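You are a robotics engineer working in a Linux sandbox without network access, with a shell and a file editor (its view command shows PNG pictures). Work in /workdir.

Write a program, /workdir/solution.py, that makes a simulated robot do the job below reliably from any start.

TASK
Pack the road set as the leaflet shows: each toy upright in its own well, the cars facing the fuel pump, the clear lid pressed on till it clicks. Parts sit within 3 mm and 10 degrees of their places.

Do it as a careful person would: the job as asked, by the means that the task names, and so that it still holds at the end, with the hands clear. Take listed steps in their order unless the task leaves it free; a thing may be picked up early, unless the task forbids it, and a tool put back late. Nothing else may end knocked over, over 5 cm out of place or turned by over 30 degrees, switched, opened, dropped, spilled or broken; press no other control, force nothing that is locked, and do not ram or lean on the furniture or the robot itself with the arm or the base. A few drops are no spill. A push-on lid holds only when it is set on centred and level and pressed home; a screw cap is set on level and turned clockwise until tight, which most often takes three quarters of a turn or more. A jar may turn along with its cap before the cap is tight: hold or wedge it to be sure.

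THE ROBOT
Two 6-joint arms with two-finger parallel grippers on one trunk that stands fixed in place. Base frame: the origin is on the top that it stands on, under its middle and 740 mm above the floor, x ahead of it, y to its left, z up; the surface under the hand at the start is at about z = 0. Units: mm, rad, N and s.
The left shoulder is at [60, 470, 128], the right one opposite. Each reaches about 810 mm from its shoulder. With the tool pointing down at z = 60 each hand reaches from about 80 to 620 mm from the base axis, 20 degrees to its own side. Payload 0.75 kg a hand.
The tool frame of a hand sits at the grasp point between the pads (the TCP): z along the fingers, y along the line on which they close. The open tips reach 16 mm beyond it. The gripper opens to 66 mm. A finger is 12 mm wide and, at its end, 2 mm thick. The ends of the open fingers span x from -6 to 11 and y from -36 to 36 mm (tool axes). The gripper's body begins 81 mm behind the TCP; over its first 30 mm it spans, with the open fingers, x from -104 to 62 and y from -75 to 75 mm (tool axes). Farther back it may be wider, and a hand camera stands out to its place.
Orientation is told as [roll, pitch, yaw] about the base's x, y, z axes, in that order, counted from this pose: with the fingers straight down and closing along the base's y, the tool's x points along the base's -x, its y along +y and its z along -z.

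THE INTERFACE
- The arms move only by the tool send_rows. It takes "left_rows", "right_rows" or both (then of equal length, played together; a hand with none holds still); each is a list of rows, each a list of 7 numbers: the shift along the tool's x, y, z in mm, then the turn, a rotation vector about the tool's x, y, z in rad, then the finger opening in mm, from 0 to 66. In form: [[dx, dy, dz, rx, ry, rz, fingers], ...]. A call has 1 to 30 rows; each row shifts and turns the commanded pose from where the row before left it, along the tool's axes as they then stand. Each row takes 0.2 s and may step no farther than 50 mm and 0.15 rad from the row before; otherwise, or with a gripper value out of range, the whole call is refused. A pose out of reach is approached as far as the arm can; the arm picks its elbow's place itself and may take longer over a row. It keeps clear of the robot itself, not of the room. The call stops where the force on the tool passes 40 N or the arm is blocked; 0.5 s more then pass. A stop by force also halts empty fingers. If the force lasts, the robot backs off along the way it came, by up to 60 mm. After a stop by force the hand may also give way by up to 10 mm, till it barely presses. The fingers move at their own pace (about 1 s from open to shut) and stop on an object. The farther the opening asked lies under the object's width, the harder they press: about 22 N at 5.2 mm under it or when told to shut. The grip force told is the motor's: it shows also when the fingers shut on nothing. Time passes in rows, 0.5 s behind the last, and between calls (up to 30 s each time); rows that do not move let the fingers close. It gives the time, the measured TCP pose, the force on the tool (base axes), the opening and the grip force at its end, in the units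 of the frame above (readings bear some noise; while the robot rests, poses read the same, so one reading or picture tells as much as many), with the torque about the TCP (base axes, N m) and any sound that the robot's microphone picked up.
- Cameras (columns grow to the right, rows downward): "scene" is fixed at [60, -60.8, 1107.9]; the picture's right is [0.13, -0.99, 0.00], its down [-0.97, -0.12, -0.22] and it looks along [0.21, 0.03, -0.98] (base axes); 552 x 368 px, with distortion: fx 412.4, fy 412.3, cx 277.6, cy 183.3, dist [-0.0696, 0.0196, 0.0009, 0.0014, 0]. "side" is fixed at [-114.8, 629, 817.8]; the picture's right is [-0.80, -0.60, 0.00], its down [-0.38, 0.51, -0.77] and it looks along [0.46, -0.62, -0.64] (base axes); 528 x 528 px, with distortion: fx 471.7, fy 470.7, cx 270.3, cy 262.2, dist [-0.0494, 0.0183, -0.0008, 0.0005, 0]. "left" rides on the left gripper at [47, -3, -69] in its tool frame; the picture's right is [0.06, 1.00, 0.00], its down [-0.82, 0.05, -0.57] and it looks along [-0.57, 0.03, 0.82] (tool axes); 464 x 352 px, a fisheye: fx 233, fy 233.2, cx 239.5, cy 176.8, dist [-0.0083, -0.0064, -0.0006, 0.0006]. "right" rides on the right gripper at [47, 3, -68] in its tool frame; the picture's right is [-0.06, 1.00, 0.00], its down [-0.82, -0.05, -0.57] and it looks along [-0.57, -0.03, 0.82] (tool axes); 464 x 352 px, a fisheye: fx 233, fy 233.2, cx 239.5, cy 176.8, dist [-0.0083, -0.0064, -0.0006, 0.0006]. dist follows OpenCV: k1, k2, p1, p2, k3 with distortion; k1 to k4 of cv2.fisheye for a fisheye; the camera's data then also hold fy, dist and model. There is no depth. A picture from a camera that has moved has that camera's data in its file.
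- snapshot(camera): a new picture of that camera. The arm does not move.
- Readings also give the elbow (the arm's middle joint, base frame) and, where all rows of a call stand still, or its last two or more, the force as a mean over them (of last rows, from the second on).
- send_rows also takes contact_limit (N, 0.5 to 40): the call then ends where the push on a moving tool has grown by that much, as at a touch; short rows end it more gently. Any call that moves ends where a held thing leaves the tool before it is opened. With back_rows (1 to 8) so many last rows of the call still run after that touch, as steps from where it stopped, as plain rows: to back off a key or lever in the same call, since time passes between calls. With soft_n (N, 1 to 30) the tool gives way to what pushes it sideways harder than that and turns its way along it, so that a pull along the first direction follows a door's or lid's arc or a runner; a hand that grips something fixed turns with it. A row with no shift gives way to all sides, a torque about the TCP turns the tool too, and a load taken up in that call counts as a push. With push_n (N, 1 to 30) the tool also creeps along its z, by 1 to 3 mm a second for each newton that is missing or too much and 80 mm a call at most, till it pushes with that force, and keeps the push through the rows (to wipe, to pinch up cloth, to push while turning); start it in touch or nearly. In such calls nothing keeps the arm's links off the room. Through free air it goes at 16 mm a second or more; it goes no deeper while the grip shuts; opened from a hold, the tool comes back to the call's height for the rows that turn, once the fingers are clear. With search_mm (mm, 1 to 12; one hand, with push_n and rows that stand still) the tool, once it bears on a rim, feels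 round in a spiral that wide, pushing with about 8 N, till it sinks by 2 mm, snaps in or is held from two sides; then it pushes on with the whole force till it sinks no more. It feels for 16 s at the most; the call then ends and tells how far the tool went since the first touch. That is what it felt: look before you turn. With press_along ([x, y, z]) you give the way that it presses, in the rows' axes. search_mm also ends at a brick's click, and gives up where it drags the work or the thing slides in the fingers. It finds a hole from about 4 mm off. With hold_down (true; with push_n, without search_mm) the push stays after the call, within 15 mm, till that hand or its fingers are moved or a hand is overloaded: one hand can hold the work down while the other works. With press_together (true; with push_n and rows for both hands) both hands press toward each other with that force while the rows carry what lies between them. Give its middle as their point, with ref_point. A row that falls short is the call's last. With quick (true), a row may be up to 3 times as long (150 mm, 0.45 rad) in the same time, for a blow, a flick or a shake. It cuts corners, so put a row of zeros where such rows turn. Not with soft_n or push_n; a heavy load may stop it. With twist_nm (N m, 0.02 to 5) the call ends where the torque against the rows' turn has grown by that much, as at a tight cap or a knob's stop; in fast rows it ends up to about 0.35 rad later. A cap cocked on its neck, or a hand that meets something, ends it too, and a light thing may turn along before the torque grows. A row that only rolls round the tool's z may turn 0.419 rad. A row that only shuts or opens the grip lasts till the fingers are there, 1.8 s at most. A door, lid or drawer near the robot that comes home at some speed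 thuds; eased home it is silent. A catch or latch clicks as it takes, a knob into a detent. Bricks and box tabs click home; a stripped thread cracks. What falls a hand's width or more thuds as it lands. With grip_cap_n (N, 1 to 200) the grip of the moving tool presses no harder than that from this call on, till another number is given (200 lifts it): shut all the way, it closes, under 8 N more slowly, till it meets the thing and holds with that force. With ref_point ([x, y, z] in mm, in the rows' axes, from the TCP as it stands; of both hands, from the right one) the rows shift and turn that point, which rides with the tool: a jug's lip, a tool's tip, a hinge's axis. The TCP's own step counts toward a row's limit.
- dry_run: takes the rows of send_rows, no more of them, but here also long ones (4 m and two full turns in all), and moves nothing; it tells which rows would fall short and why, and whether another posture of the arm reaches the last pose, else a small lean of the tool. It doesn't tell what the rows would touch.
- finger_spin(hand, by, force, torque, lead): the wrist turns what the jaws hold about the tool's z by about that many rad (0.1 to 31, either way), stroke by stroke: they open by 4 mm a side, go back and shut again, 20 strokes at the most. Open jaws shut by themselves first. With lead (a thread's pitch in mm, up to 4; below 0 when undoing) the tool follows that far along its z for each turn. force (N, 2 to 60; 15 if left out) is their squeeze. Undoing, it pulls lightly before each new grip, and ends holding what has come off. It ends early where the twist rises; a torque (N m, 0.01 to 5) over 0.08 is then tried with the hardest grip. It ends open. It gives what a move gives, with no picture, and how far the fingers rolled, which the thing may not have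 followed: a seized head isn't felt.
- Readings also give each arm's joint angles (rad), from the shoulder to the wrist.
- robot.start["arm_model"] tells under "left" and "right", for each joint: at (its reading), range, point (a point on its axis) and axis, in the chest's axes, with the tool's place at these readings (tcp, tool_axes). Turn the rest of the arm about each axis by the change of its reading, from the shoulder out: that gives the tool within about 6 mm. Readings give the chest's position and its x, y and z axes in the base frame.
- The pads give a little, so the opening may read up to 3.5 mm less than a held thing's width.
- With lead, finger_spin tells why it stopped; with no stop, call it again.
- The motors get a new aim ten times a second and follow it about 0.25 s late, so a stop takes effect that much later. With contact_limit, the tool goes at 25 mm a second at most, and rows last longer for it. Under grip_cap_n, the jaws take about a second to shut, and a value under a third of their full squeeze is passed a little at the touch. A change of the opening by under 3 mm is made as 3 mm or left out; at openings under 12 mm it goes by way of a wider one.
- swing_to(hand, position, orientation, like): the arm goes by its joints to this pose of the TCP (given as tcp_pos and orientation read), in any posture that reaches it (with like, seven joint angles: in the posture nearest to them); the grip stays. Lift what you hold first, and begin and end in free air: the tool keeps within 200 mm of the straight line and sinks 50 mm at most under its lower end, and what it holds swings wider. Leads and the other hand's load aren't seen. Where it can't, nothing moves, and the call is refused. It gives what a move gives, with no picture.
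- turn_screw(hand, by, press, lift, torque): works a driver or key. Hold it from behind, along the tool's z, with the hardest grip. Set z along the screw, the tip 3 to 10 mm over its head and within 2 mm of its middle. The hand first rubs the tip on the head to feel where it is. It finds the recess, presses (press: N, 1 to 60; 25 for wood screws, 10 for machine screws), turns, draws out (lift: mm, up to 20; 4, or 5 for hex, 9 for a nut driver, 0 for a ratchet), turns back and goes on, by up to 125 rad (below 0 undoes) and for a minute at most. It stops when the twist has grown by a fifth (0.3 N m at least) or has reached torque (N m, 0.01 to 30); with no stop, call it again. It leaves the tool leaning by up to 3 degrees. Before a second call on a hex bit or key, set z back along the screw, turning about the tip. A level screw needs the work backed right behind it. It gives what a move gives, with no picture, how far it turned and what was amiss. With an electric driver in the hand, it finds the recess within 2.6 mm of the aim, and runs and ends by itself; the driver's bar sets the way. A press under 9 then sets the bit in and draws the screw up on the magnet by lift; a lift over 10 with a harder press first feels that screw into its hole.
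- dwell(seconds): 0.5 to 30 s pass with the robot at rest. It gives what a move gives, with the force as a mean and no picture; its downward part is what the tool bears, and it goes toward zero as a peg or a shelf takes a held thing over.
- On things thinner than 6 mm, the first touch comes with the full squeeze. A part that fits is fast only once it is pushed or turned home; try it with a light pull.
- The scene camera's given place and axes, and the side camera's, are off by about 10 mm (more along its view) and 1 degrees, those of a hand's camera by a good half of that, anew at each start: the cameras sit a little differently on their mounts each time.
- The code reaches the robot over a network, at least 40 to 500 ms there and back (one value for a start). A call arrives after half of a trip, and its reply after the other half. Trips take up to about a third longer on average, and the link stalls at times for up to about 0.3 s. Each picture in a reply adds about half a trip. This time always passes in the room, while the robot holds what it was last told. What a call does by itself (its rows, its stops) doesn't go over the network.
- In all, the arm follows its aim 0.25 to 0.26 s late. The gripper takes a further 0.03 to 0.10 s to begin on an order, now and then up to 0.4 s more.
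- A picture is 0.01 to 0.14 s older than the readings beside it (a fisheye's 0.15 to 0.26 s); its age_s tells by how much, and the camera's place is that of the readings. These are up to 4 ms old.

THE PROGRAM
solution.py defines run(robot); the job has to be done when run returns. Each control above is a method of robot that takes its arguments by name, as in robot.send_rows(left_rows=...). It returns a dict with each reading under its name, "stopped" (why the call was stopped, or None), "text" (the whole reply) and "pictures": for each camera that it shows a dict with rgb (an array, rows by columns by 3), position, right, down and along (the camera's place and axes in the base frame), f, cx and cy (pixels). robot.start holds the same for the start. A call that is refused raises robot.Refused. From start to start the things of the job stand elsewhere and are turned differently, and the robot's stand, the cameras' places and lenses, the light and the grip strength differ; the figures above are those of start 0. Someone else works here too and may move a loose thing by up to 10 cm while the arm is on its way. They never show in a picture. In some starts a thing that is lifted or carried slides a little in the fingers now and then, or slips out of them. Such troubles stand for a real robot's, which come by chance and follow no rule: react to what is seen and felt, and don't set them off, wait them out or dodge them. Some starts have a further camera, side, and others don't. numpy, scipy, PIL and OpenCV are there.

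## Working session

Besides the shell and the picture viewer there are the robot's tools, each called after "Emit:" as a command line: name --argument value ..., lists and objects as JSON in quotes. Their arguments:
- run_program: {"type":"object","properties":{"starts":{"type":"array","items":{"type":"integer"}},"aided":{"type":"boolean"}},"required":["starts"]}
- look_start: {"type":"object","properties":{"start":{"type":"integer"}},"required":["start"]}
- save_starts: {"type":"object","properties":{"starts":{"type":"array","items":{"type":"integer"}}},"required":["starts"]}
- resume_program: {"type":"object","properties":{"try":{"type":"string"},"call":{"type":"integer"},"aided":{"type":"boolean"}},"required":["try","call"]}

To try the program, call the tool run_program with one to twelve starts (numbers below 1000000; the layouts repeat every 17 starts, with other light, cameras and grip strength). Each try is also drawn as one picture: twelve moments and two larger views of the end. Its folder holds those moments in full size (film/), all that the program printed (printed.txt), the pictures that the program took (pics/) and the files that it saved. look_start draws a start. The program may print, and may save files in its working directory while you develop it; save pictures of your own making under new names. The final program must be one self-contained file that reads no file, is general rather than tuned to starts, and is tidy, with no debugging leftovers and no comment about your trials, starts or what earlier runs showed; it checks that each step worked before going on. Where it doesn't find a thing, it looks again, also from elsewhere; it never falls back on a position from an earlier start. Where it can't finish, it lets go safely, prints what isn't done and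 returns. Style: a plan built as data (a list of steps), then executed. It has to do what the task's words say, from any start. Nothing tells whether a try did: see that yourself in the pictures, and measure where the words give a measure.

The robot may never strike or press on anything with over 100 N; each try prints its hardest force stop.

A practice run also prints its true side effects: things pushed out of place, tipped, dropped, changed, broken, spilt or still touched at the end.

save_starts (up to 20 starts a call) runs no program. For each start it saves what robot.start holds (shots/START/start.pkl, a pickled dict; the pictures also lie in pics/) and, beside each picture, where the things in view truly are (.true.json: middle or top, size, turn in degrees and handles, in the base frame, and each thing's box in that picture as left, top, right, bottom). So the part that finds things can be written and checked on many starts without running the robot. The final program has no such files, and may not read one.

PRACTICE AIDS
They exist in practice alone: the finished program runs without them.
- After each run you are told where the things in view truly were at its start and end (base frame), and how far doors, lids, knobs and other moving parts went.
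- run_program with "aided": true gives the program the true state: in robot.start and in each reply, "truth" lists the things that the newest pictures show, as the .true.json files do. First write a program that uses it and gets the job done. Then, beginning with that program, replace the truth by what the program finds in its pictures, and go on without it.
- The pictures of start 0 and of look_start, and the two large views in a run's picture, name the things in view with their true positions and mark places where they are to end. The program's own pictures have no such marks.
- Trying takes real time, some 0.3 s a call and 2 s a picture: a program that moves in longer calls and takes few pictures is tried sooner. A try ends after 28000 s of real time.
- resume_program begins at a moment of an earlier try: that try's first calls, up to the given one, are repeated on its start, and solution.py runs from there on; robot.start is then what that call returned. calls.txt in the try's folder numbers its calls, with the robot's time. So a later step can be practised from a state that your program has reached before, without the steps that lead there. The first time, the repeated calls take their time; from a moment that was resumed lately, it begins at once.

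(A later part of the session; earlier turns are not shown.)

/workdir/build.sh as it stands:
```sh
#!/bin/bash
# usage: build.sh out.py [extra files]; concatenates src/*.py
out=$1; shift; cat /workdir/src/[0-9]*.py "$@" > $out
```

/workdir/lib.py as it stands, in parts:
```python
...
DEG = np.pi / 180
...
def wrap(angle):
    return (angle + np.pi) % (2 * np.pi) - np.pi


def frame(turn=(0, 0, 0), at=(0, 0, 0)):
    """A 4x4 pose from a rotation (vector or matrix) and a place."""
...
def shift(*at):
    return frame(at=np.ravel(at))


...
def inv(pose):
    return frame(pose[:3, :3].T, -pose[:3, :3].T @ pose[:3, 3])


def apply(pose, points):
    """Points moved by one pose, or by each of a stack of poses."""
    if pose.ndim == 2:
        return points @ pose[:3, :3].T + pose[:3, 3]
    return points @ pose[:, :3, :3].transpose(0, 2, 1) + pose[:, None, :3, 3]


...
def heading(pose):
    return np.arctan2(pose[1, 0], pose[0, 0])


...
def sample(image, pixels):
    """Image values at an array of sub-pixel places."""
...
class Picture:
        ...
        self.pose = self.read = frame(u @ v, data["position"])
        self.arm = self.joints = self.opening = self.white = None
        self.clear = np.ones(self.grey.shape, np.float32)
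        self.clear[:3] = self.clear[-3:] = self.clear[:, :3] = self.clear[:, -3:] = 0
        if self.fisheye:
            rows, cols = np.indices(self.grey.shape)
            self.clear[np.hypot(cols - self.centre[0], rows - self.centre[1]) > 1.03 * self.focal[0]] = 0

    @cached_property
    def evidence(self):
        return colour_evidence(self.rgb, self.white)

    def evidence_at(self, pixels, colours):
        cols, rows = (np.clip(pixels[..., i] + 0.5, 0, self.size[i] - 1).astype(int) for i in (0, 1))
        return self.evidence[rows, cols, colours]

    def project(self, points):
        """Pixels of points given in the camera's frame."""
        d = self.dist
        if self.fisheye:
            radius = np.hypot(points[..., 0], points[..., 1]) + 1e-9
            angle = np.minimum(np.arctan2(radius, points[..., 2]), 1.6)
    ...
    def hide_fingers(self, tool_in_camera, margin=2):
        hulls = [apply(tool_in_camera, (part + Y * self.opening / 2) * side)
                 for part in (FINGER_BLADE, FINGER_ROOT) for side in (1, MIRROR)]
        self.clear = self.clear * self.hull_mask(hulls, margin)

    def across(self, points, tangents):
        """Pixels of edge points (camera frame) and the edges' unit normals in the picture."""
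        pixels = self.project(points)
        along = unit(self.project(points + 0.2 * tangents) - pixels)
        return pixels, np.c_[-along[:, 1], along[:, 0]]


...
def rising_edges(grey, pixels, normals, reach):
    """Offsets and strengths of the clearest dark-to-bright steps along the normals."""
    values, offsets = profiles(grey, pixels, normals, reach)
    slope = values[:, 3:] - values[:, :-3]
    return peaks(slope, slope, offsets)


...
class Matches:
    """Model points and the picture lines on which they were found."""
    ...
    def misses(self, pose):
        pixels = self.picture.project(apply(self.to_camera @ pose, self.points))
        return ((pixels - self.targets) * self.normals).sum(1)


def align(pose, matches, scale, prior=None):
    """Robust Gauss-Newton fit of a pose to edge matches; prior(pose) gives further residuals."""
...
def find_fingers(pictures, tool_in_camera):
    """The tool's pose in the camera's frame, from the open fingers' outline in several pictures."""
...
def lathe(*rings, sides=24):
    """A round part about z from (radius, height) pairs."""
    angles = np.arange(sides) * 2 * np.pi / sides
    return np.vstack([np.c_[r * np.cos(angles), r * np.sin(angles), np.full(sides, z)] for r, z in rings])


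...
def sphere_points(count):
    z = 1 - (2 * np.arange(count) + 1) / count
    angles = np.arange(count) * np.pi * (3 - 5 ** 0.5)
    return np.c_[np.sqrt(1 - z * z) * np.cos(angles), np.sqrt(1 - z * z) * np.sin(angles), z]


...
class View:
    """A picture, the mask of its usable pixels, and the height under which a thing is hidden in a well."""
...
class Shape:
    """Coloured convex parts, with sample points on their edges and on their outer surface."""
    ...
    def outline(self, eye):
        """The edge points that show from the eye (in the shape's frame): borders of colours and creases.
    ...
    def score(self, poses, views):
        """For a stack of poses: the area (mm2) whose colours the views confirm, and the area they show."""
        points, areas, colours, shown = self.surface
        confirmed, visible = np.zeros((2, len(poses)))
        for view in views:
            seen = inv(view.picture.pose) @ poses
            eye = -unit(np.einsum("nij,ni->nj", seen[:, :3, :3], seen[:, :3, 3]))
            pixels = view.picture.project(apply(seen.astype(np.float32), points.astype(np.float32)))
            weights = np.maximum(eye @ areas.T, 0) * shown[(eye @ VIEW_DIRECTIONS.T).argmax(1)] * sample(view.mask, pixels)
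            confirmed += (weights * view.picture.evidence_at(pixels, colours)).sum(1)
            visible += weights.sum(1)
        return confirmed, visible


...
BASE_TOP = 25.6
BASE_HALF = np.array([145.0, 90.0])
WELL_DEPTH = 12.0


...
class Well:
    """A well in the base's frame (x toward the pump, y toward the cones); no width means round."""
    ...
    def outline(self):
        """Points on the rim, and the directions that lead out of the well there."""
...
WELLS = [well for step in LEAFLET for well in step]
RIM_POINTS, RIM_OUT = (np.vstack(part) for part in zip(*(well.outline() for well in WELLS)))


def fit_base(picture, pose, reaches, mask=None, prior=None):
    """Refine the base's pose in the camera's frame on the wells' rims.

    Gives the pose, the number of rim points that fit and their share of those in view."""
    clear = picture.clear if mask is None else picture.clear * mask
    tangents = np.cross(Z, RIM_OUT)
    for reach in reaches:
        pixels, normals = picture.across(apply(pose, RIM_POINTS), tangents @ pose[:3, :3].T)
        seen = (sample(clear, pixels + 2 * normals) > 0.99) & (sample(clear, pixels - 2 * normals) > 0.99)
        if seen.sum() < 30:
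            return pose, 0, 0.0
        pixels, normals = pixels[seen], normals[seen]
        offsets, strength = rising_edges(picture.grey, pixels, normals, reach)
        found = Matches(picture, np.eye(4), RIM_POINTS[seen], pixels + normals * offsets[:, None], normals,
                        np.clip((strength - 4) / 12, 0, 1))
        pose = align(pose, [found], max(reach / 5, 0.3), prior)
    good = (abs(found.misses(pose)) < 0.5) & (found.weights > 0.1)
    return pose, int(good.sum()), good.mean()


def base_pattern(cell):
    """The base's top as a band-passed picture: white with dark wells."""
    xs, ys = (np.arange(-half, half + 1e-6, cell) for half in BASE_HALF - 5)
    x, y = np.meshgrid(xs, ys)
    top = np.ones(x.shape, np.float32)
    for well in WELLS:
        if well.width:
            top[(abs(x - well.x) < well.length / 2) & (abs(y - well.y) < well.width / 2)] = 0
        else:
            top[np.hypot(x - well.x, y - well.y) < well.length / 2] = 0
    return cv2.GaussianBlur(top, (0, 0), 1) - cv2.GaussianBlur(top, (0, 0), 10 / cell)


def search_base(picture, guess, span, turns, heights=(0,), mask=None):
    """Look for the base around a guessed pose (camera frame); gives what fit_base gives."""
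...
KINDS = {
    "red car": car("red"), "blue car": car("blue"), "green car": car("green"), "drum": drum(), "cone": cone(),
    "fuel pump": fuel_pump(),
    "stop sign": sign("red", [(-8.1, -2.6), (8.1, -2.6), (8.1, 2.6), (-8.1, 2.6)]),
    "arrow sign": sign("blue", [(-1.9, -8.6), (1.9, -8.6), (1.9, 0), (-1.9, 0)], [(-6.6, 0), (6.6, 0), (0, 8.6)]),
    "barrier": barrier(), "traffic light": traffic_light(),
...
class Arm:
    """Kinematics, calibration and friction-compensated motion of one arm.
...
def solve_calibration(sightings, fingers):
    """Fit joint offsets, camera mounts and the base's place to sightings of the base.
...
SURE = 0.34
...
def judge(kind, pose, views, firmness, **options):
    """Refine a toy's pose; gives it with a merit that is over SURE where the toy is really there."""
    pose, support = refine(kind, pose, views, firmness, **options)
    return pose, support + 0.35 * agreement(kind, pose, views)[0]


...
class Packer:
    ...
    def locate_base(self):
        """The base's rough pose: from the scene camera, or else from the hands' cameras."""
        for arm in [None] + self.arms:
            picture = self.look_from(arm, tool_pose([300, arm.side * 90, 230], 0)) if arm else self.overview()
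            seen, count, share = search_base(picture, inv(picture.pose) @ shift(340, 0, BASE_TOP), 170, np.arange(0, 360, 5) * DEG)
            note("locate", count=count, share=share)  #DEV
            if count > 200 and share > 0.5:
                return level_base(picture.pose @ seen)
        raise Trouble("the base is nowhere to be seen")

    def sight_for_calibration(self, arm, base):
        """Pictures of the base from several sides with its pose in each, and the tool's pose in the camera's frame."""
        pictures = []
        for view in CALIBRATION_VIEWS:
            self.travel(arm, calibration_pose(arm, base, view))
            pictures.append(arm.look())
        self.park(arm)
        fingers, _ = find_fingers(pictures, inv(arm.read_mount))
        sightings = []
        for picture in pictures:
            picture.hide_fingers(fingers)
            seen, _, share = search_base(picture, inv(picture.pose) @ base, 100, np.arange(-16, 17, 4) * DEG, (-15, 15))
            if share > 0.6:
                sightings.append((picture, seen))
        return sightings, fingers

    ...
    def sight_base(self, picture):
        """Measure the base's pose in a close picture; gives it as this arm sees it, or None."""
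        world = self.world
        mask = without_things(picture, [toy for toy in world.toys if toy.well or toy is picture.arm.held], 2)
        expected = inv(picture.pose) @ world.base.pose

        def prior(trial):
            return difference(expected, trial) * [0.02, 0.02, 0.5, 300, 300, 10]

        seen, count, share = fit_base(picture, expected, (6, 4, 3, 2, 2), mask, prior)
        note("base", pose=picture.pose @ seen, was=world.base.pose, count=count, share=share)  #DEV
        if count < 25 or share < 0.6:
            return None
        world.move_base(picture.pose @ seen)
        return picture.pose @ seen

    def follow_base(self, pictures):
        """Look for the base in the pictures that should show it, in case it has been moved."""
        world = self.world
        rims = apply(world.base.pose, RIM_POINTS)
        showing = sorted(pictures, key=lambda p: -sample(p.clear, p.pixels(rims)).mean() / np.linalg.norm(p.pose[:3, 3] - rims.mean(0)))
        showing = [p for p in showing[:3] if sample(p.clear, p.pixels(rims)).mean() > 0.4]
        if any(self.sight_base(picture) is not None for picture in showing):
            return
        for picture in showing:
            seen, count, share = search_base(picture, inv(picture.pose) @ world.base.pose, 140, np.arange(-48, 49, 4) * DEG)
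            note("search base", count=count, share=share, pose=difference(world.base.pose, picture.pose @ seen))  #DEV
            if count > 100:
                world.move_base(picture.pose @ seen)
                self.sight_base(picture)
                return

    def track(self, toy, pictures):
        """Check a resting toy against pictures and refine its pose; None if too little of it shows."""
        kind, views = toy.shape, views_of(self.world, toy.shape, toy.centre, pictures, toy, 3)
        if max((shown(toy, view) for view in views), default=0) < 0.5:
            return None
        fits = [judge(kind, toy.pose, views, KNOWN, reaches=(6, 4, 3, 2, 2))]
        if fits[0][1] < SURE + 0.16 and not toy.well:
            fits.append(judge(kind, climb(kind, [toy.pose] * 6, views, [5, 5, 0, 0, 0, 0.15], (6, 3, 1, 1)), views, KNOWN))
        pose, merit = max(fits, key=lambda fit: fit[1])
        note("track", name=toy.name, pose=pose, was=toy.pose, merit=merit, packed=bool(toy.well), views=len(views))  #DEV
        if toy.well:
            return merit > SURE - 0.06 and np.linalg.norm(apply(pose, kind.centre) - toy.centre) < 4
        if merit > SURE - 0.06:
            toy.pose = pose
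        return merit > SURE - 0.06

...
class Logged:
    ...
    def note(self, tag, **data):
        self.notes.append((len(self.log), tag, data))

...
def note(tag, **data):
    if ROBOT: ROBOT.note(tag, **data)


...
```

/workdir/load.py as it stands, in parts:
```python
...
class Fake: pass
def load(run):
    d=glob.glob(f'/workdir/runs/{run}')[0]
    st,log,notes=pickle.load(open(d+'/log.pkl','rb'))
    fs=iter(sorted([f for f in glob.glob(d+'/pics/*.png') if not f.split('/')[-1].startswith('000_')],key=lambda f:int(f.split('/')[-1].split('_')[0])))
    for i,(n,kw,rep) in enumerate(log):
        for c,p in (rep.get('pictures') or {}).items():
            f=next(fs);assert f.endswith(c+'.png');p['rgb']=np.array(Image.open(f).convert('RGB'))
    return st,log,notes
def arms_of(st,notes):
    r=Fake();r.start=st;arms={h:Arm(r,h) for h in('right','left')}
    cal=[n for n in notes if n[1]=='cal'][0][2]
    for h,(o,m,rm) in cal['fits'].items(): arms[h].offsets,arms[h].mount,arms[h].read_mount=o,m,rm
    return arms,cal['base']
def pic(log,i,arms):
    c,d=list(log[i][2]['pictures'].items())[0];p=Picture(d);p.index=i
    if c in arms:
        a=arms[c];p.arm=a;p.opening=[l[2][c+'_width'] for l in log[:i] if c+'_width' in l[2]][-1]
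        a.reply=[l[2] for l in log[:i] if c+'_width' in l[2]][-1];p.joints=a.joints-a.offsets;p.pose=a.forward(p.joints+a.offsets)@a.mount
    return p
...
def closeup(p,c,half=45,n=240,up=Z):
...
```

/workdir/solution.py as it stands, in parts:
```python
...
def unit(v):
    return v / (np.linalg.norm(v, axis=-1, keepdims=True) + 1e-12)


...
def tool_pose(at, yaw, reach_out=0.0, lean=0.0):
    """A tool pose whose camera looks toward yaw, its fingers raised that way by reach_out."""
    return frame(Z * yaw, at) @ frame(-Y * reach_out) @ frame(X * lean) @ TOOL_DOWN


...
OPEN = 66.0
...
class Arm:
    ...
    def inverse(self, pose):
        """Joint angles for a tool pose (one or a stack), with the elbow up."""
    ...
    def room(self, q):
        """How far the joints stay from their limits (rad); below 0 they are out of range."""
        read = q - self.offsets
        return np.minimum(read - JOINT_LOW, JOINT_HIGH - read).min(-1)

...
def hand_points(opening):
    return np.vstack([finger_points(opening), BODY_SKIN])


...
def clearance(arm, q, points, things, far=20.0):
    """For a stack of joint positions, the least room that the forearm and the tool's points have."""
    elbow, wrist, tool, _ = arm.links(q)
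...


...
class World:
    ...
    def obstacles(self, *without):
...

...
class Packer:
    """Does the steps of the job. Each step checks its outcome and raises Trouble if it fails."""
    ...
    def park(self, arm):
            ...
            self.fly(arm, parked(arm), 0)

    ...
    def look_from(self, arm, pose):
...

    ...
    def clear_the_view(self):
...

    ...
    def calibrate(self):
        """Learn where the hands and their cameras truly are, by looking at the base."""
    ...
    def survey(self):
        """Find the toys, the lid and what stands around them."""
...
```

```bash
cd /workdir && cat > ed.py <<'E'
def sub(f,a,b):
    f='/workdir/'+f;s=open(f).read(); assert s.count(a)==1,(f,a,s.count(a)); open(f,'w').write(s.replace(a,b))
def cut(f,a,b,new=''):
    f='/workdir/'+f;s=open(f).read(); i=s.index(a); j=s.index(b,i) if b else len(s); open(f,'w').write(s[:i]+new+s[j:])
E
cp lib.py lib_old.py; python3 - <<'E'
from ed import *
f='src/30_base.py'
cut(f,"RIM_POINTS, RIM_OUT =","def base_pattern",'''RIM_POINTS, RIM_OUT = (np.vstack(part) for part in zip(*(well.outline() for well in WELLS)))
BORDER_POINTS, BORDER_OUT = (part[::2] for part in Well("", 0, 0, 274.2, 164.2).outline())


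def fit_base(picture, pose, reaches, mask=None, prior=None):
    """Refine the base's pose in the camera's frame on the wells' rims and on the border of its white top.

    Gives the pose, the number of points that fit, and their share of those in view (None if few are)."""
    clear = picture.clear if mask is None else picture.clear * mask
    behind_wall = ((inv(pose)[:3, 3] - BORDER_POINTS) * BORDER_OUT).sum(1, keepdims=True) > 0
    outlines = [(picture.grey, RIM_POINTS, RIM_OUT, 1), (picture.warmth, BORDER_POINTS + Z * WALL_TOP * behind_wall, -BORDER_OUT, 0.4)]
    for reach in reaches:
        matches = []
        for image, points, to_white, weight in outlines:
            pixels, normals = picture.across(apply(pose, points), np.cross(Z, to_white) @ pose[:3, :3].T)
            seen = (sample(clear, pixels + 2 * normals) > 0.99) & (sample(clear, pixels - 2 * normals) > 0.99)
            pixels, normals = pixels[seen], normals[seen]
            offsets, strength = rising_edges(image, pixels, normals, reach)
            matches.append(Matches(picture, np.eye(4), points[seen], pixels + normals * offsets[:, None], normals,
                                   weight * np.clip((strength - 4) / 12, 0, 1)))
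        if sum(len(found.points) for found in matches) < 25:
            return pose, 0, None
        pose = align(pose, matches, max(reach / 5, 0.3), prior)
    good = np.concatenate([(abs(found.misses(pose)) < slack) & (found.weights > 0.1) for found, slack in zip(matches, (0.5, 1))])
    return pose, int(good.sum()), good.mean()


''')
sub(f,"WELL_DEPTH = 12.0","WELL_DEPTH = 12.0\nWALL_TOP = 5.4")
sub('src/20_pictures.py','''    @cached_property
    def evidence(self):''','''    @cached_property
    def warmth(self):
        return 100 * self.rgb[..., 0] / (self.rgb[..., 2] + 10)

    @cached_property
    def evidence(self):''')
sub('src/70_packer.py',"if share > 0.6:\n","if share and share > 0.6:\n")
E
./build.sh lib.py dev.py; cat > w3.py <<'E'
import sys,importlib
if sys.argv[1]=='old': sys.modules['lib']=importlib.import_module('lib_old')
from load import *
for run in sys.argv[2:]:
    st,log,notes=load(run);r=Fake();r.start=st;arms={h:Arm(r,h) for h in('right','left')}
    cal=[n for n in notes if n[1]=='cal'][0];base=cal[2]['base'];S=[];F={}
    for h,a in arms.items():
        ps=[pic(log,i,arms) for i in range(cal[0]) if log[i][0]=='snapshot' and log[i][1]['camera']==h][-6:]
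        F[a],_=find_fingers(ps,inv(a.read_mount))
        for p in ps:
            p.hide_fingers(F[a]);seen,n,share=search_base(p,inv(p.pose)@base,100,np.arange(-16,17,4)*DEG,(-15,15));S.append((p,seen));print(n,f'{share:.2f}',end=' ')
    fits,b,mis=solve_calibration(S,F);print('\n',run,np.median(mis).round(2),mis.max().round(2),b[:2,3],[f[0]*1e3 for f in fits.values()])
E
export OMP_NUM_THREADS=1; (python3 w3.py old 009_start2 009_start20 009_start5 > v/o.txt &) ; python3 w3.py new 009_start2 009_start20 009_start5; sleep 2; cat v/o.txt
```

```text
594 1.00 753 1.00 786 0.98 640 1.00 719 0.99 723 0.97 479 0.98 617 1.00 727 0.98 607 0.98 519 0.98 677 0.99 
 009_start2 0.58 1.1 [355.01  20.67] [array([-26.73,  -4.1 ,  -5.55,  63.9 ,  25.51, -47.12]), array([ -9.45,  -3.51,   6.54,  16.47, -24.15,  15.97])]
549 1.00 707 1.00 791 0.99 619 0.99 691 0.99 712 0.98 520 0.97 727 1.00 809 0.99 595 0.98 621 0.99 603 0.99 
 009_start20 0.74 1.28 [346.25  19.28] [array([  1.07,   0.97,  -0.27,  -1.48,  43.16, -30.53]), array([ 11.71,  -8.45,  -0.05, -43.5 ,  40.28,  87.11])]
464 1.00 695 1.00 802 1.00 557 0.99 396 1.00 581 0.97 526 0.96 692 1.00 649 0.98 651 1.00 385 1.00 722 0.98 
 009_start5 0.53 0.74 [356.74  16.05] [array([ -7.14,   3.41,  -6.12, -15.94,  22.07, -18.22]), array([ -8.43,   4.25,  -9.84,  -6.81, -28.83, -11.65])]
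489 1.00 616 1.00 642 0.98 509 1.00 606 1.00 602 0.99 400 1.00 503 1.00 608 0.99 487 1.00 489 1.00 572 1.00 
 009_start2 0.57 1.01 [355.18  20.66] [array([-26.99,  -4.13,  -5.52,  63.72,  25.34, -47.61]), array([ -9.33,  -3.47,   6.49,  16.84, -24.36,  15.91])]
452 1.00 578 1.00 651 1.00 491 0.99 599 1.00 592 0.99 445 1.00 592 1.00 662 1.00 481 1.00 548 1.00 509 0.99 
 009_start20 0.68 1.26 [346.5   19.23] [array([  0.96,   0.8 ,  -0.01,  -1.98,  42.86, -30.69]), array([ 12.04,  -8.15,  -0.41, -43.18,  40.15,  87.57])]
383 1.00 583 1.00 654 1.00 439 1.00 357 1.00 512 0.97 452 1.00 577 1.00 539 0.98 533 1.00 351 1.00 607 0.98 
 009_start5 0.53 0.77 [356.8   16.08] [array([ -7.09,   3.43,  -6.1 , -16.31,  22.05, -18.36]), array([ -8.27,   4.15,  -9.66,  -6.71, -28.92, -11.55])]
```

```bash
cd /workdir && python3 - <<'E'
from ed import *
f='src/30_base.py'
sub(f,"the number of points that fit, and their share of those in view (None if few are).","the number of points that fit, and the number of those in view.")
sub(f,'''        if sum(len(found.points) for found in matches) < 25:
            return pose, 0, None
''','''        in_view = sum(len(found.points) for found in matches)
        if in_view < FEWEST_POINTS:
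            return pose, 0, in_view
''')
sub(f,"int(good.sum()), good.mean()","int(good.sum()), in_view")
sub(f,"\n\n\ndef fit_base","\nFEWEST_POINTS = 30\n\n\ndef fit_base")
f='src/70_packer.py'
sub(f,'''seen, count, share = search_base(picture, inv(picture.pose) @ shift(340''','''seen, count, in_view = search_base(picture, inv(picture.pose) @ shift(340''')
sub(f,'''            note("locate", count=count, share=share)  #DEV
            if count > 200 and share > 0.5:''','''            note("locate", count=count, share=count / (in_view + 1))  #DEV
            if count > max(200, in_view / 2):''')
sub(f,"seen, _, share = search_base","seen, count, in_view = search_base")
sub(f,"if share and share > 0.6:","if count > 0.6 * in_view:")
sub(f,'''        seen, count, share = fit_base(picture, expected, (6, 4, 3, 2, 2), mask, prior)
        note("base", pose=picture.pose @ seen, was=world.base.pose, count=count, share=share)  #DEV
        if count < 25 or share < 0.6:
''','''        seen, count, in_view = fit_base(picture, expected, (7, 5, 3, 2, 2), mask, prior)
        note("base", pose=picture.pose @ seen, was=world.base.pose, count=count, share=count / (in_view + 1))  #DEV
        if in_view < FEWEST_POINTS:
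            return world.base.pose
        if count < 0.6 * in_view:
''')
sub(f,'''            seen, count, share = search_base(picture, inv(picture.pose) @ world.base.pose, 140, np.arange(-48, 49, 4) * DEG)
            note("search base", count=count, share=share,''','''            seen, count, _ = search_base(picture, inv(picture.pose) @ world.base.pose, 140, np.arange(-48, 49, 4) * DEG)
            note("search base", count=count,''')
sub(f,'''            return merit > SURE - 0.06 and np.linalg.norm(apply(pose, kind.centre) - toy.centre) < 4''','''            return bool(merit > SURE - 0.06 and np.linalg.norm(apply(pose, kind.centre) - toy.centre) < 4)''')
sub(f,"        return merit > SURE - 0.06\n","        return bool(merit > SURE - 0.06)\n")
sub('src/25_shapes.py',"            confirmed += (weights","            if view.lowest > -np.inf:\n                weights *= apply(poses, points)[..., 2] > view.lowest\n            confirmed += (weights")
E
./build.sh lib.py dev.py; cat > tr.py <<'E'
from lib import *
import pickle,sys,glob
np.set_printoptions(suppress=True,linewidth=250,formatter={'float':lambda x:f'{x:.1f}'})
NAME={'cone':'traffic cone','barrier':'road barrier','drum':'toy drum'}
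def truth_off(log,i,d,base):
    T=log[i-1][2].get('truth') or []
    b=[t for t in T if t['name']=='road set base'];k=KINDS[d['name']]
    c=[t for t in T if t['name'].endswith(NAME.get(d['name'],d['name']))]
    if not b or not c: return None
    TB=frame(Z*b[0]['yaw']*DEG,np.r_[b[0]['centre'][:2],BASE_TOP])
    TB=frame(Z*heading(base),TB[:3,3]) if abs(wrap(heading(base)-heading(TB)))<0 else TB
    out=[]
    for key in('was','pose'):
        e=apply(inv(base)@d[key],k.centre);t=min(c,key=lambda t:np.linalg.norm(apply(inv(TB),np.array(t['centre']))-e))
        out.append(apply(inv(TB),np.array(t['centre']))-e)
    tilt=np.arccos((inv(base)@d['pose'])[2,2])/DEG
    return out[0],out[1],t['tilt'],tilt
if __name__=='__main__':
  for run in sorted(glob.glob('runs/'+sys.argv[1])):
    st,log,notes=pickle.load(open(run+'/log.pkl','rb'));print(run);E=[]
    for n,(i,tag,d) in enumerate(notes):
        if tag=='held' and notes[n-1][1]=='base' and notes[n-1][0]==i:
            r=truth_off(log,i,d,notes[n-1][2]['pose'])
            if r:
                E.append(r[1])
                if np.linalg.norm(r[0])>float(sys.argv[2]) or np.linalg.norm(r[1])>float(sys.argv[2]) or abs(r[2]-r[3])>4: print(i,d['name'],'prior err',r[0],'fit err',r[1],'tilt',r[2],round(r[3]),np.array(d['merits'])*100)
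    print('median',np.median(E,0),'mad',np.median(abs(E-np.median(E,0)),0))
E
python3 tr.py '009_*' 2.5
```

```text
runs/009_start2
78 cone prior err [-0.8 1.2 -2.5] fit err [-0.8 1.2 -2.6] tilt 1 0 [50.7 39.1]
110 cone prior err [-1.7 0.3 -1.9] fit err [-1.1 0.3 -1.6] tilt 17 19 [63.8]
127 cone prior err [-0.3 -1.2 -2.8] fit err [-0.3 -1.3 -2.7] tilt 17 16 [60.2]
221 traffic light prior err [0.4 0.6 -2.4] fit err [0.5 0.7 -2.3] tilt 22 22 [54.7 44.0]
417 fuel pump prior err [-0.9 -1.1 -2.5] fit err [-0.4 -1.1 -2.7] tilt 21 22 [68.1]
median [0.1 0.1 -1.2] mad [0.4 0.3 0.9]
runs/009_start20
77 cone prior err [-0.5 -0.0 -3.6] fit err [-0.8 -0.1 -4.0] tilt 15 16 [49.7 44.3]
79 cone prior err [-1.5 0.5 -2.9] fit err [-1.2 0.5 -3.0] tilt 2 1 [10.0 9.1]
160 cone prior err [-1.5 0.3 -1.8] fit err [-1.6 0.4 -1.9] tilt 1 0 [60.5]
201 stop sign prior err [0.4 -0.3 0.3] fit err [-6.8 -0.2 -2.1] tilt 0 25 [20.6 25.6]
206 stop sign prior err [-6.9 -0.3 0.2] fit err [-6.8 -0.2 0.0] tilt 17 17 [28.3 27.2]
208 stop sign prior err [-6.1 0.2 0.9] fit err [-5.8 0.2 0.8] tilt 26 0 [45.0 16.2]
213 stop sign prior err [-6.7 0.1 -0.1] fit err [-6.7 0.0 -0.1] tilt 18 17 [45.8 32.4]
215 stop sign prior err [-5.6 0.4 1.1] fit err [-6.3 0.4 1.0] tilt 27 1 [42.9 38.0]
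344 traffic light prior err [-0.1 0.0 -3.5] fit err [0.3 0.0 -3.4] tilt 21 21 [54.7 39.3]
347 traffic light prior err [-0.9 0.2 -2.6] fit err [-0.9 0.2 -2.6] tilt 1 0 [58.7 12.6]
438 drum prior err [0.7 -0.8 0.4] fit err [-0.1 -0.9 1.0] tilt 165 12 [49.7 39.8]
440 drum prior err [0.8 -0.9 1.1] fit err [0.3 -0.7 0.9] tilt 178 0 [47.8 37.2]
457 red car prior err [-0.5 -0.6 -2.6] fit err [-0.7 -0.3 -1.4] tilt 18 17 [70.8]
474 blue car prior err [-2.2 -0.1 0.2] fit err [-2.7 -0.7 1.4] tilt 17 18 [66.6]
median [-0.2 -0.1 -0.3] mad [0.7 0.3 1.0]
runs/009_start5
296 arrow sign prior err [0.4 0.6 -2.8] fit err [0.1 0.6 -2.8] tilt 2 0 [25.7 25.3]
383 drum prior err [-0.6 -0.0 -2.4] fit err [-0.8 0.0 -2.4] tilt 2 1 [46.4 30.4]
428 blue car prior err [3.0 -0.9 -0.3] fit err [-2.5 -0.6 -1.3] tilt 17 16 [26.5 45.5]
444 green car prior err [1.0 1.4 -5.0] fit err [1.0 0.9 -3.7] tilt 17 17 [58.2 48.0]
446 green car prior err [0.0 -0.1 -3.9] fit err [-0.3 0.2 -2.8] tilt 1 1 [62.4]
median [-0.2 -0.1 -1.4] mad [0.4 0.4 0.7]
```

```bash
cd /workdir && cat > d1.py <<'E'
from load import *
st,log,notes=load('009_start20');arms,base=arms_of(st,notes);ims={0:[],1:[]}
for i,t,d in notes:
    if t=='base' and i>444 and d['count']>40 and log[i-1][0]=='snapshot':
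        p=pic(log,i-1,arms)
        if p.arm is None: continue
        p.hide_fingers(inv(p.arm.mount))
        for k,x in enumerate((-44,44)):
            c=apply(d['pose'],np.array([x,0,13.]));dist=np.linalg.norm(c-p.pose[:3,3])
            if sample(p.clear,p.pixels(c+sphere_points(20)*15)).mean()>.95: ims[k].append((dist,closeup(p,c,28,240)[0]))
rows=[np.hstack([im for _,im in sorted(v,key=lambda e:e[0])[:5]]) for v in ims.values()]
w=min(r.shape[1] for r in rows);cv2.imwrite('v/d.png',np.vstack([r[:,:w] for r in rows]))
print([ (t['name'],t['centre'],t['tilt']) for t in [l[2]['truth'] for l in log if l[2].get('truth')][-1] if 'drum' in t['name']])
for l in log[::-1]:
    T=[ (t['centre'],t['tilt']) for t in l[2].get('truth') or [] if 'drum' in t['name']]
    if len(T)==2: print(T);break
E
python3 d1.py
```

```text
[('toy drum', [353.0, -26.0, 32.0], 180), ('toy drum', [354.0, 62.0, 32.0], 0)]
[([353.0, -26.0, 32.0], 180), ([354.0, 62.0, 32.0], 0)]
```

View /workdir/v/d.png

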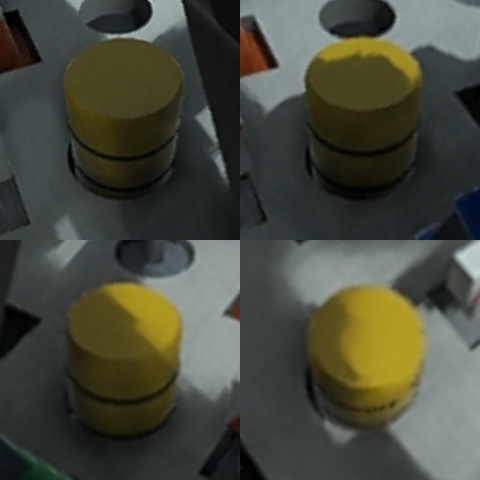

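```bash
cd /workdir && cat sv.py | head -30; cat > d2.py <<'E'
from load import *
import sys
K=KINDS['drum'];plain=Shape([('yellow',lathe((12.8,0),(12.8,38),sides=48))])
def bands(p,pose):
    e=apply(inv(pose),p.pose[:3,3]);a0=np.arctan2(e[1],e[0]);z=np.arange(-3,41,.1)
    P=np.array([np.c_[np.full(len(z),12.8*np.cos(a)),np.full(len(z),12.8*np.sin(a)),z] for a in a0+np.linspace(-.6,.6,9)])
    v=sample(p.rgb[...,0],p.pixels(apply(pose,P))).mean(0);out=[]
    for lo,hi in((8,18),(20,30)):
        m=(z>lo)&(z<hi);w=np.maximum(np.interp(z[m],[lo,hi],v[m][[0,-1]])-v[m],0);w=np.maximum(w-.3*w.max(),0);out.append((w@z[m])/w.sum())
    el=np.arctan2(e[2]-19,np.hypot(*e[:2]))/DEG
    return out,el,np.linalg.norm(e),a0/DEG
for run in sys.argv[1:]:
    st,log,notes=load(run);arms,base=arms_of(st,notes);cal=[n for n in notes if n[1]=='cal'][0]
    for a,w in zip(arms.values(),cal[2]['white']): a.white=w
    sv=[n for n in notes if n[1]=='survey'][0]
    for name,pose,_ in sv[2]['world']['toys']:
        if name!='drum': continue
        c=apply(pose,K.centre);print(run,c,'tilt',round(np.arccos(pose[2,2])/DEG),'axis',pose[:3,2])
        T=[t for l in log[:sv[0]] for t in l[2].get('truth') or [] if 'drum' in t['name'] and np.linalg.norm(t['centre']-c)<15];print('  truth',T[0]['yaw'],T[0]['tilt']) if T else 0
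        for i in range(cal[0],len(log)):
            if log[i][0]!='snapshot' or log[i][1]['camera']=='scene': continue
            p=pic(log,i,arms);p.white=p.arm.white
            if np.linalg.norm(c-p.pose[:3,3])>200: continue
            p.hide_fingers(inv(p.arm.mount))
            if sample(p.clear,p.pixels(c+sphere_points(30)*24)).mean()<1: continue
            q,m=judge(plain,pose,[View(p,p.clear)],np.array([.3,.3,.3,200,200,200]))
            if m<.6: continue
            (z1,z2),el,dist,az=bands(p,q)
            if abs(el)<55: print(f'   {i} m{m:.2f} z {z1:.1f} {z2:.1f} mid {(z1+z2)/2:.2f} el {el:.0f} d {dist:.0f}')
E
OMP_NUM_THREADS=1 python3 d2.py 009_start20 009_start5 009_start2 2>&1 | awk '/^   [0-9]/{c++; if(c>9) next} !/^   [0-9]/{c=0} {print}'
```

```text
from load import *
import os
NAMES={'traffic cone':'cone','road barrier':'barrier','toy drum':'drum','little red car':'red car','little blue car':'blue car','little green car':'green car'}
def survey_of(s,run='007'):
    st,log,notes=load(f'{run}_start{s}');arms,B=arms_of(st,notes)
    idx=[n[0]-1 for n in notes if n[1]=='survey']
    allp=[pic(log,i,arms) for i,l in enumerate(log) if l[0]=='snapshot' and l[1]['camera'] in arms]
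    for a in arms.values():
        P=[p for p in allp if p.arm is a]
        for p in P: p.hide_fingers(inv(a.mount))
        w=base_white([(p,inv(p.pose)@B) for p in P[:6]])
        for p in P: p.white=w
    truths=[n[2]['truth'] for n in notes if n[1]=='truth']
    for T in truths:
        for t in T: t['name']=NAMES.get(t['name'],t['name'])
    return arms,B,[p for p in allp if p.index in idx],[p for p in allp if p.index not in idx],truths,st
def ortho(p,plane,half,cell,layers=None):
    im=np.dstack([p.rgb/p.white*200,p.clear]).astype(np.float32)
    return p.flatten(im,inv(p.pose)@plane,half,cell)
def draw(im,proj,sh,pose,eye,col=(0,255,255)):
    pts=sh.outline(apply(inv(pose),eye))[0]
    for u,v in proj(apply(pose,pts)): cv2.circle(im,(int(round(u*4)),int(round(v*4))),2,col,-1,cv2.LINE_AA,2)
/workdir/d2.py:9: RuntimeWarning: invalid value encountered in scalar divide
  m=(z>lo)&(z<hi);w=np.maximum(np.interp(z[m],[lo,hi],v[m][[0,-1]])-v[m],0);w=np.maximum(w-.3*w.max(),0);out.append((w@z[m])/w.sum())
009_start20 [ 486.65 -454.57   11.45] tilt 90 axis [0.01 1.   0.  ]
  truth 0.0 90
009_start20 [ 523.99 -248.31   11.22] tilt 90 axis [-1. -0. -0.]
  truth -90.0 90
   135 m0.69 z 12.0 25.3 mid 18.68 el 22 d 196
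   149 m0.62 z 11.9 25.2 mid 18.57 el 23 d 195
009_start5 [ 378.12 -298.26   27.96] tilt 0 axis [-0. -0.  1.]
  truth -118.0 0
009_start5 [ 388.04 -419.01   28.31] tilt 0 axis [-0. -0.  1.]
  truth 49.0 0
009_start2 [ 422.42 -383.07   29.62] tilt 0 axis [-0.  0.  1.]
  truth 99.0 0
   229 m0.69 z 11.2 24.6 mid 17.95 el 49 d 207
009_start2 [ 491.84 -263.78   30.28] tilt 0 axis [-0.  0.  1.]
  truth -1.0 0
   247 m0.72 z 11.7 25.1 mid 18.41 el 49 d 212
```

```bash
cd /workdir && cat > d3.py <<'E'
from load import *
import sys
exec(open('d2.py').read().split('for run in')[0].split('import sys')[1])
ims=[]
for run in sys.argv[1:]:
    st,log,notes=load(run);arms,base=arms_of(st,notes);cal=[n for n in notes if n[1]=='cal'][0]
    for a,w in zip(arms.values(),cal[2]['white']): a.white=w
    for i,t,d in notes:
        if t in('track','held') and d['name']=='drum' and log[i-1][0]=='snapshot' and d.get('views',1)==1 and not d.get('packed'):
            p=pic(log,i-1,arms);p.white=p.arm.white;p.hide_fingers(inv(p.arm.mount));c=apply(d['pose'],K.centre)
            if np.linalg.norm(c-p.pose[:3,3])>200: continue
            q,m=judge(plain,d['pose'],[View(p,p.clear)],np.array([.3,.3,.3,100,100,100]))
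            (z1,z2),el,dist,az=bands(p,q)
            T=min([t for t in log[i-1][2]['truth'] if 'drum' in t['name']],key=lambda t:np.linalg.norm(t['centre']-c))
            if abs(el)<50:
                print(run,i,t,f'm{m:.2f} z {z1:.1f} {z2:.1f} mid {(z1+z2)/2:.2f} el {el:.0f} d {dist:.0f}',q[:3,2],T['tilt'],T['yaw'])
                im,proj=closeup(p,c,28,300,up=q[:3,2]);cv2.putText(im,str(i),(4,14),0,.5,(0,0,255));ims.append(im)
while len(ims)%4: ims.append(ims[0]*0)
cv2.imwrite('v/d.png',np.vstack([np.hstack(ims[i:i+4]) for i in range(0,min(len(ims),12),4)]))
E
OMP_NUM_THREADS=1 python3 d3.py 009_start20 009_start5 009_start2 2>/dev/null
```

```text
009_start20 430 track m0.55 z 10.9 24.1 mid 17.53 el 46 d 164 [-1.   -0.01 -0.01] 90 -90.0
```

View /workdir/v/d.png

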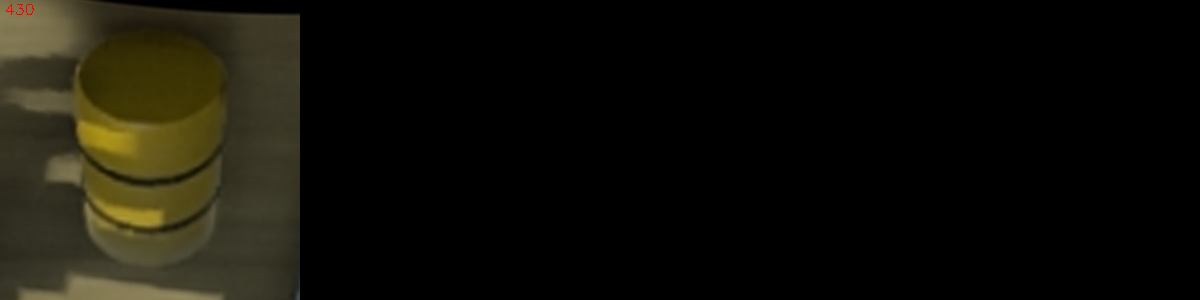

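```bash
cd /workdir && cat > e7.py <<'E'


def experiment(robot):
    p = Packer(robot)
    p.clear_the_view(); p.calibrate(); p.survey()
    arm = p.arms[0]
    for toy in p.world.toys:
        if toy.name != "drum": continue
        for yaw, ro, dist in itertools.product(range(0, 360, 45), (-35, -15, 30), (125,)):
            tool = tool_pose([0, 0, 0], yaw * DEG, ro * DEG)
            cam = tool @ arm.mount
            tool[:3, 3] = toy.centre - cam[:3, 3] - unit(cam[:3, 2] - 0.1 * cam[:3, 1]) * (dist if ro < 0 else 140)
            q = arm.inverse(tool)
            if arm.room(q) < 0.05 or clearance(arm, q[None], hand_points(OPEN), p.world.obstacles() + p.world.floors)[0] < 8: continue
            try:
                p.look_from(arm, tool); note("drum", pose=toy.pose)
            except Trouble as t: print(t)
    p.park(arm)
E
./build.sh solution.py dev.py e7.py
```

```text
(no output)
```

Emit:
run_program --starts '[3,10]' --aided true

```text
start 3: the program ran to its end; ended at 245 s after 112 calls; force stops 0; side effects: none; picture: runs/010_start3/film.png
truly, at the start (base frame, mm): road set base middle [354.0, 20.0, 20.0], turned -90.0 degrees; traffic cone middle [473.0, -164.0, 31.0], turned -140.0 degrees; traffic cone middle [454.0, -248.0, 31.0], turned -93.0 degrees; traffic cone middle [420.0, -425.0, 31.0], turned 152.0 degrees; traffic cone middle [387.0, -358.0, 31.0], turned 16.0 degrees; stop sign middle [394.0, -166.0, 37.0], turned -57.0 degrees; arrow sign middle [413.0, -286.0, 37.0], turned -12.0 degrees; road barrier middle [459.0, -209.0, 28.0], turned -179.0 degrees; toy drum middle [532.0, -248.0, 13.0], turned -90.0 degrees; road barrier middle [304.0, -295.0, 28.0], turned -84.0 degrees; toy drum middle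 [494.0, -454.0, 13.0], turned 0.0 degrees; traffic light middle [496.0, -325.0, 39.0], turned 129.0 degrees; little red car middle [209.0, -113.0, 24.0], turned -37.0 degrees; little blue car middle [122.0, -44.0, 15.0], turned -154.0 degrees; little green car middle [205.0, -34.0, 24.0], turned 159.0 degrees; fuel pump middle [127.0, -186.0, 11.0], turned 13.0 degrees
truly, at the end (base frame, mm): road set base middle [354.0, 20.0, 20.0], turned -90.0 degrees; traffic cone middle [473.0, -164.0, 31.0], turned -140.0 degrees; traffic cone middle [454.0, -248.0, 31.0], turned -93.0 degrees; traffic cone middle [420.0, -425.0, 31.0], turned 152.0 degrees; traffic cone middle [387.0, -358.0, 31.0], turned 16.0 degrees; stop sign middle [394.0, -166.0, 37.0], turned -57.0 degrees; arrow sign middle [413.0, -286.0, 37.0], turned -12.0 degrees; road barrier middle [459.0, -209.0, 28.0], turned -179.0 degrees; toy drum middle [532.0, -248.0, 13.0], turned -90.0 degrees; road barrier middle [304.0, -295.0, 28.0], turned -84.0 degrees; toy drum middle [494.0, -454.0, 13.0], turned 0.0 degrees; traffic light middle [496.0, -325.0, 39.0], turned 129.0 degrees; little red car middle [209.0, -113.0, 24.0], turned -37.0 degrees; little blue car middle [122.0, -44.0, 15.0], turned -154.0 degrees; little green car middle [205.0, -34.0, 24.0], turned 159.0 degrees; fuel pump middle [127.0, -186.0, 11.0], turned 13.0 degrees

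start 10: the program ran to its end; ended at 334 s after 217 calls; force stops 0; side effects: none; picture: runs/010_start10/film.png
truly, at the start (base frame, mm): road set base middle [385.0, 29.0, 20.0], turned -103.0 degrees; traffic cone middle [353.0, -176.0, 31.0], turned 113.0 degrees; traffic cone middle [497.0, -408.0, 31.0], turned 2.0 degrees; traffic cone middle [478.0, -313.0, 31.0], turned -124.0 degrees; traffic cone middle [430.0, -329.0, 31.0], turned -32.0 degrees; stop sign middle [396.0, -204.0, 37.0], turned 0.0 degrees; arrow sign middle [305.0, -320.0, 37.0], turned -158.0 degrees; road barrier middle [304.0, -200.0, 28.0], turned -96.0 degrees; toy drum middle [398.0, -469.0, 13.0], turned -4.0 degrees; road barrier middle [424.0, -259.0, 28.0], turned -114.0 degrees; toy drum middle [344.0, -389.0, 28.0], turned -164.0 degrees; traffic light middle [470.0, -256.0, 39.0], turned 45.0 degrees; little red car middle [209.0, -95.0, 24.0], turned -148.0 degrees; little blue car middle [197.0, 115.0, 24.0], turned 60.0 degrees; little green car middle [81.0, -138.0, 15.0], turned -1.0 degrees; fuel pump middle [269.0, -403.0, 37.0], turned -99.0 degrees
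truly, at the end (base frame, mm): road set base middle [385.0, 29.0, 20.0], turned -103.0 degrees; traffic cone middle [353.0, -176.0, 31.0], turned 113.0 degrees; traffic cone middle [497.0, -408.0, 31.0], turned 2.0 degrees; traffic cone middle [478.0, -313.0, 31.0], turned -124.0 degrees; traffic cone middle [430.0, -329.0, 31.0], turned -32.0 degrees; stop sign middle [396.0, -204.0, 37.0], turned 0.0 degrees; arrow sign middle [305.0, -320.0, 37.0], turned -158.0 degrees; road barrier middle [304.0, -200.0, 28.0], turned -96.0 degrees; toy drum middle [398.0, -469.0, 13.0], turned -4.0 degrees; road barrier middle [424.0, -259.0, 28.0], turned -114.0 degrees; toy drum middle [344.0, -389.0, 28.0], turned -164.0 degrees; traffic light middle [470.0, -256.0, 39.0], turned 45.0 degrees; little red car middle [209.0, -95.0, 24.0], turned -148.0 degrees; little blue car middle [197.0, 115.0, 24.0], turned 60.0 degrees; little green car middle [81.0, -138.0, 15.0], turned -1.0 degrees; fuel pump middle [269.0, -403.0, 37.0], turned -99.0 degrees
```

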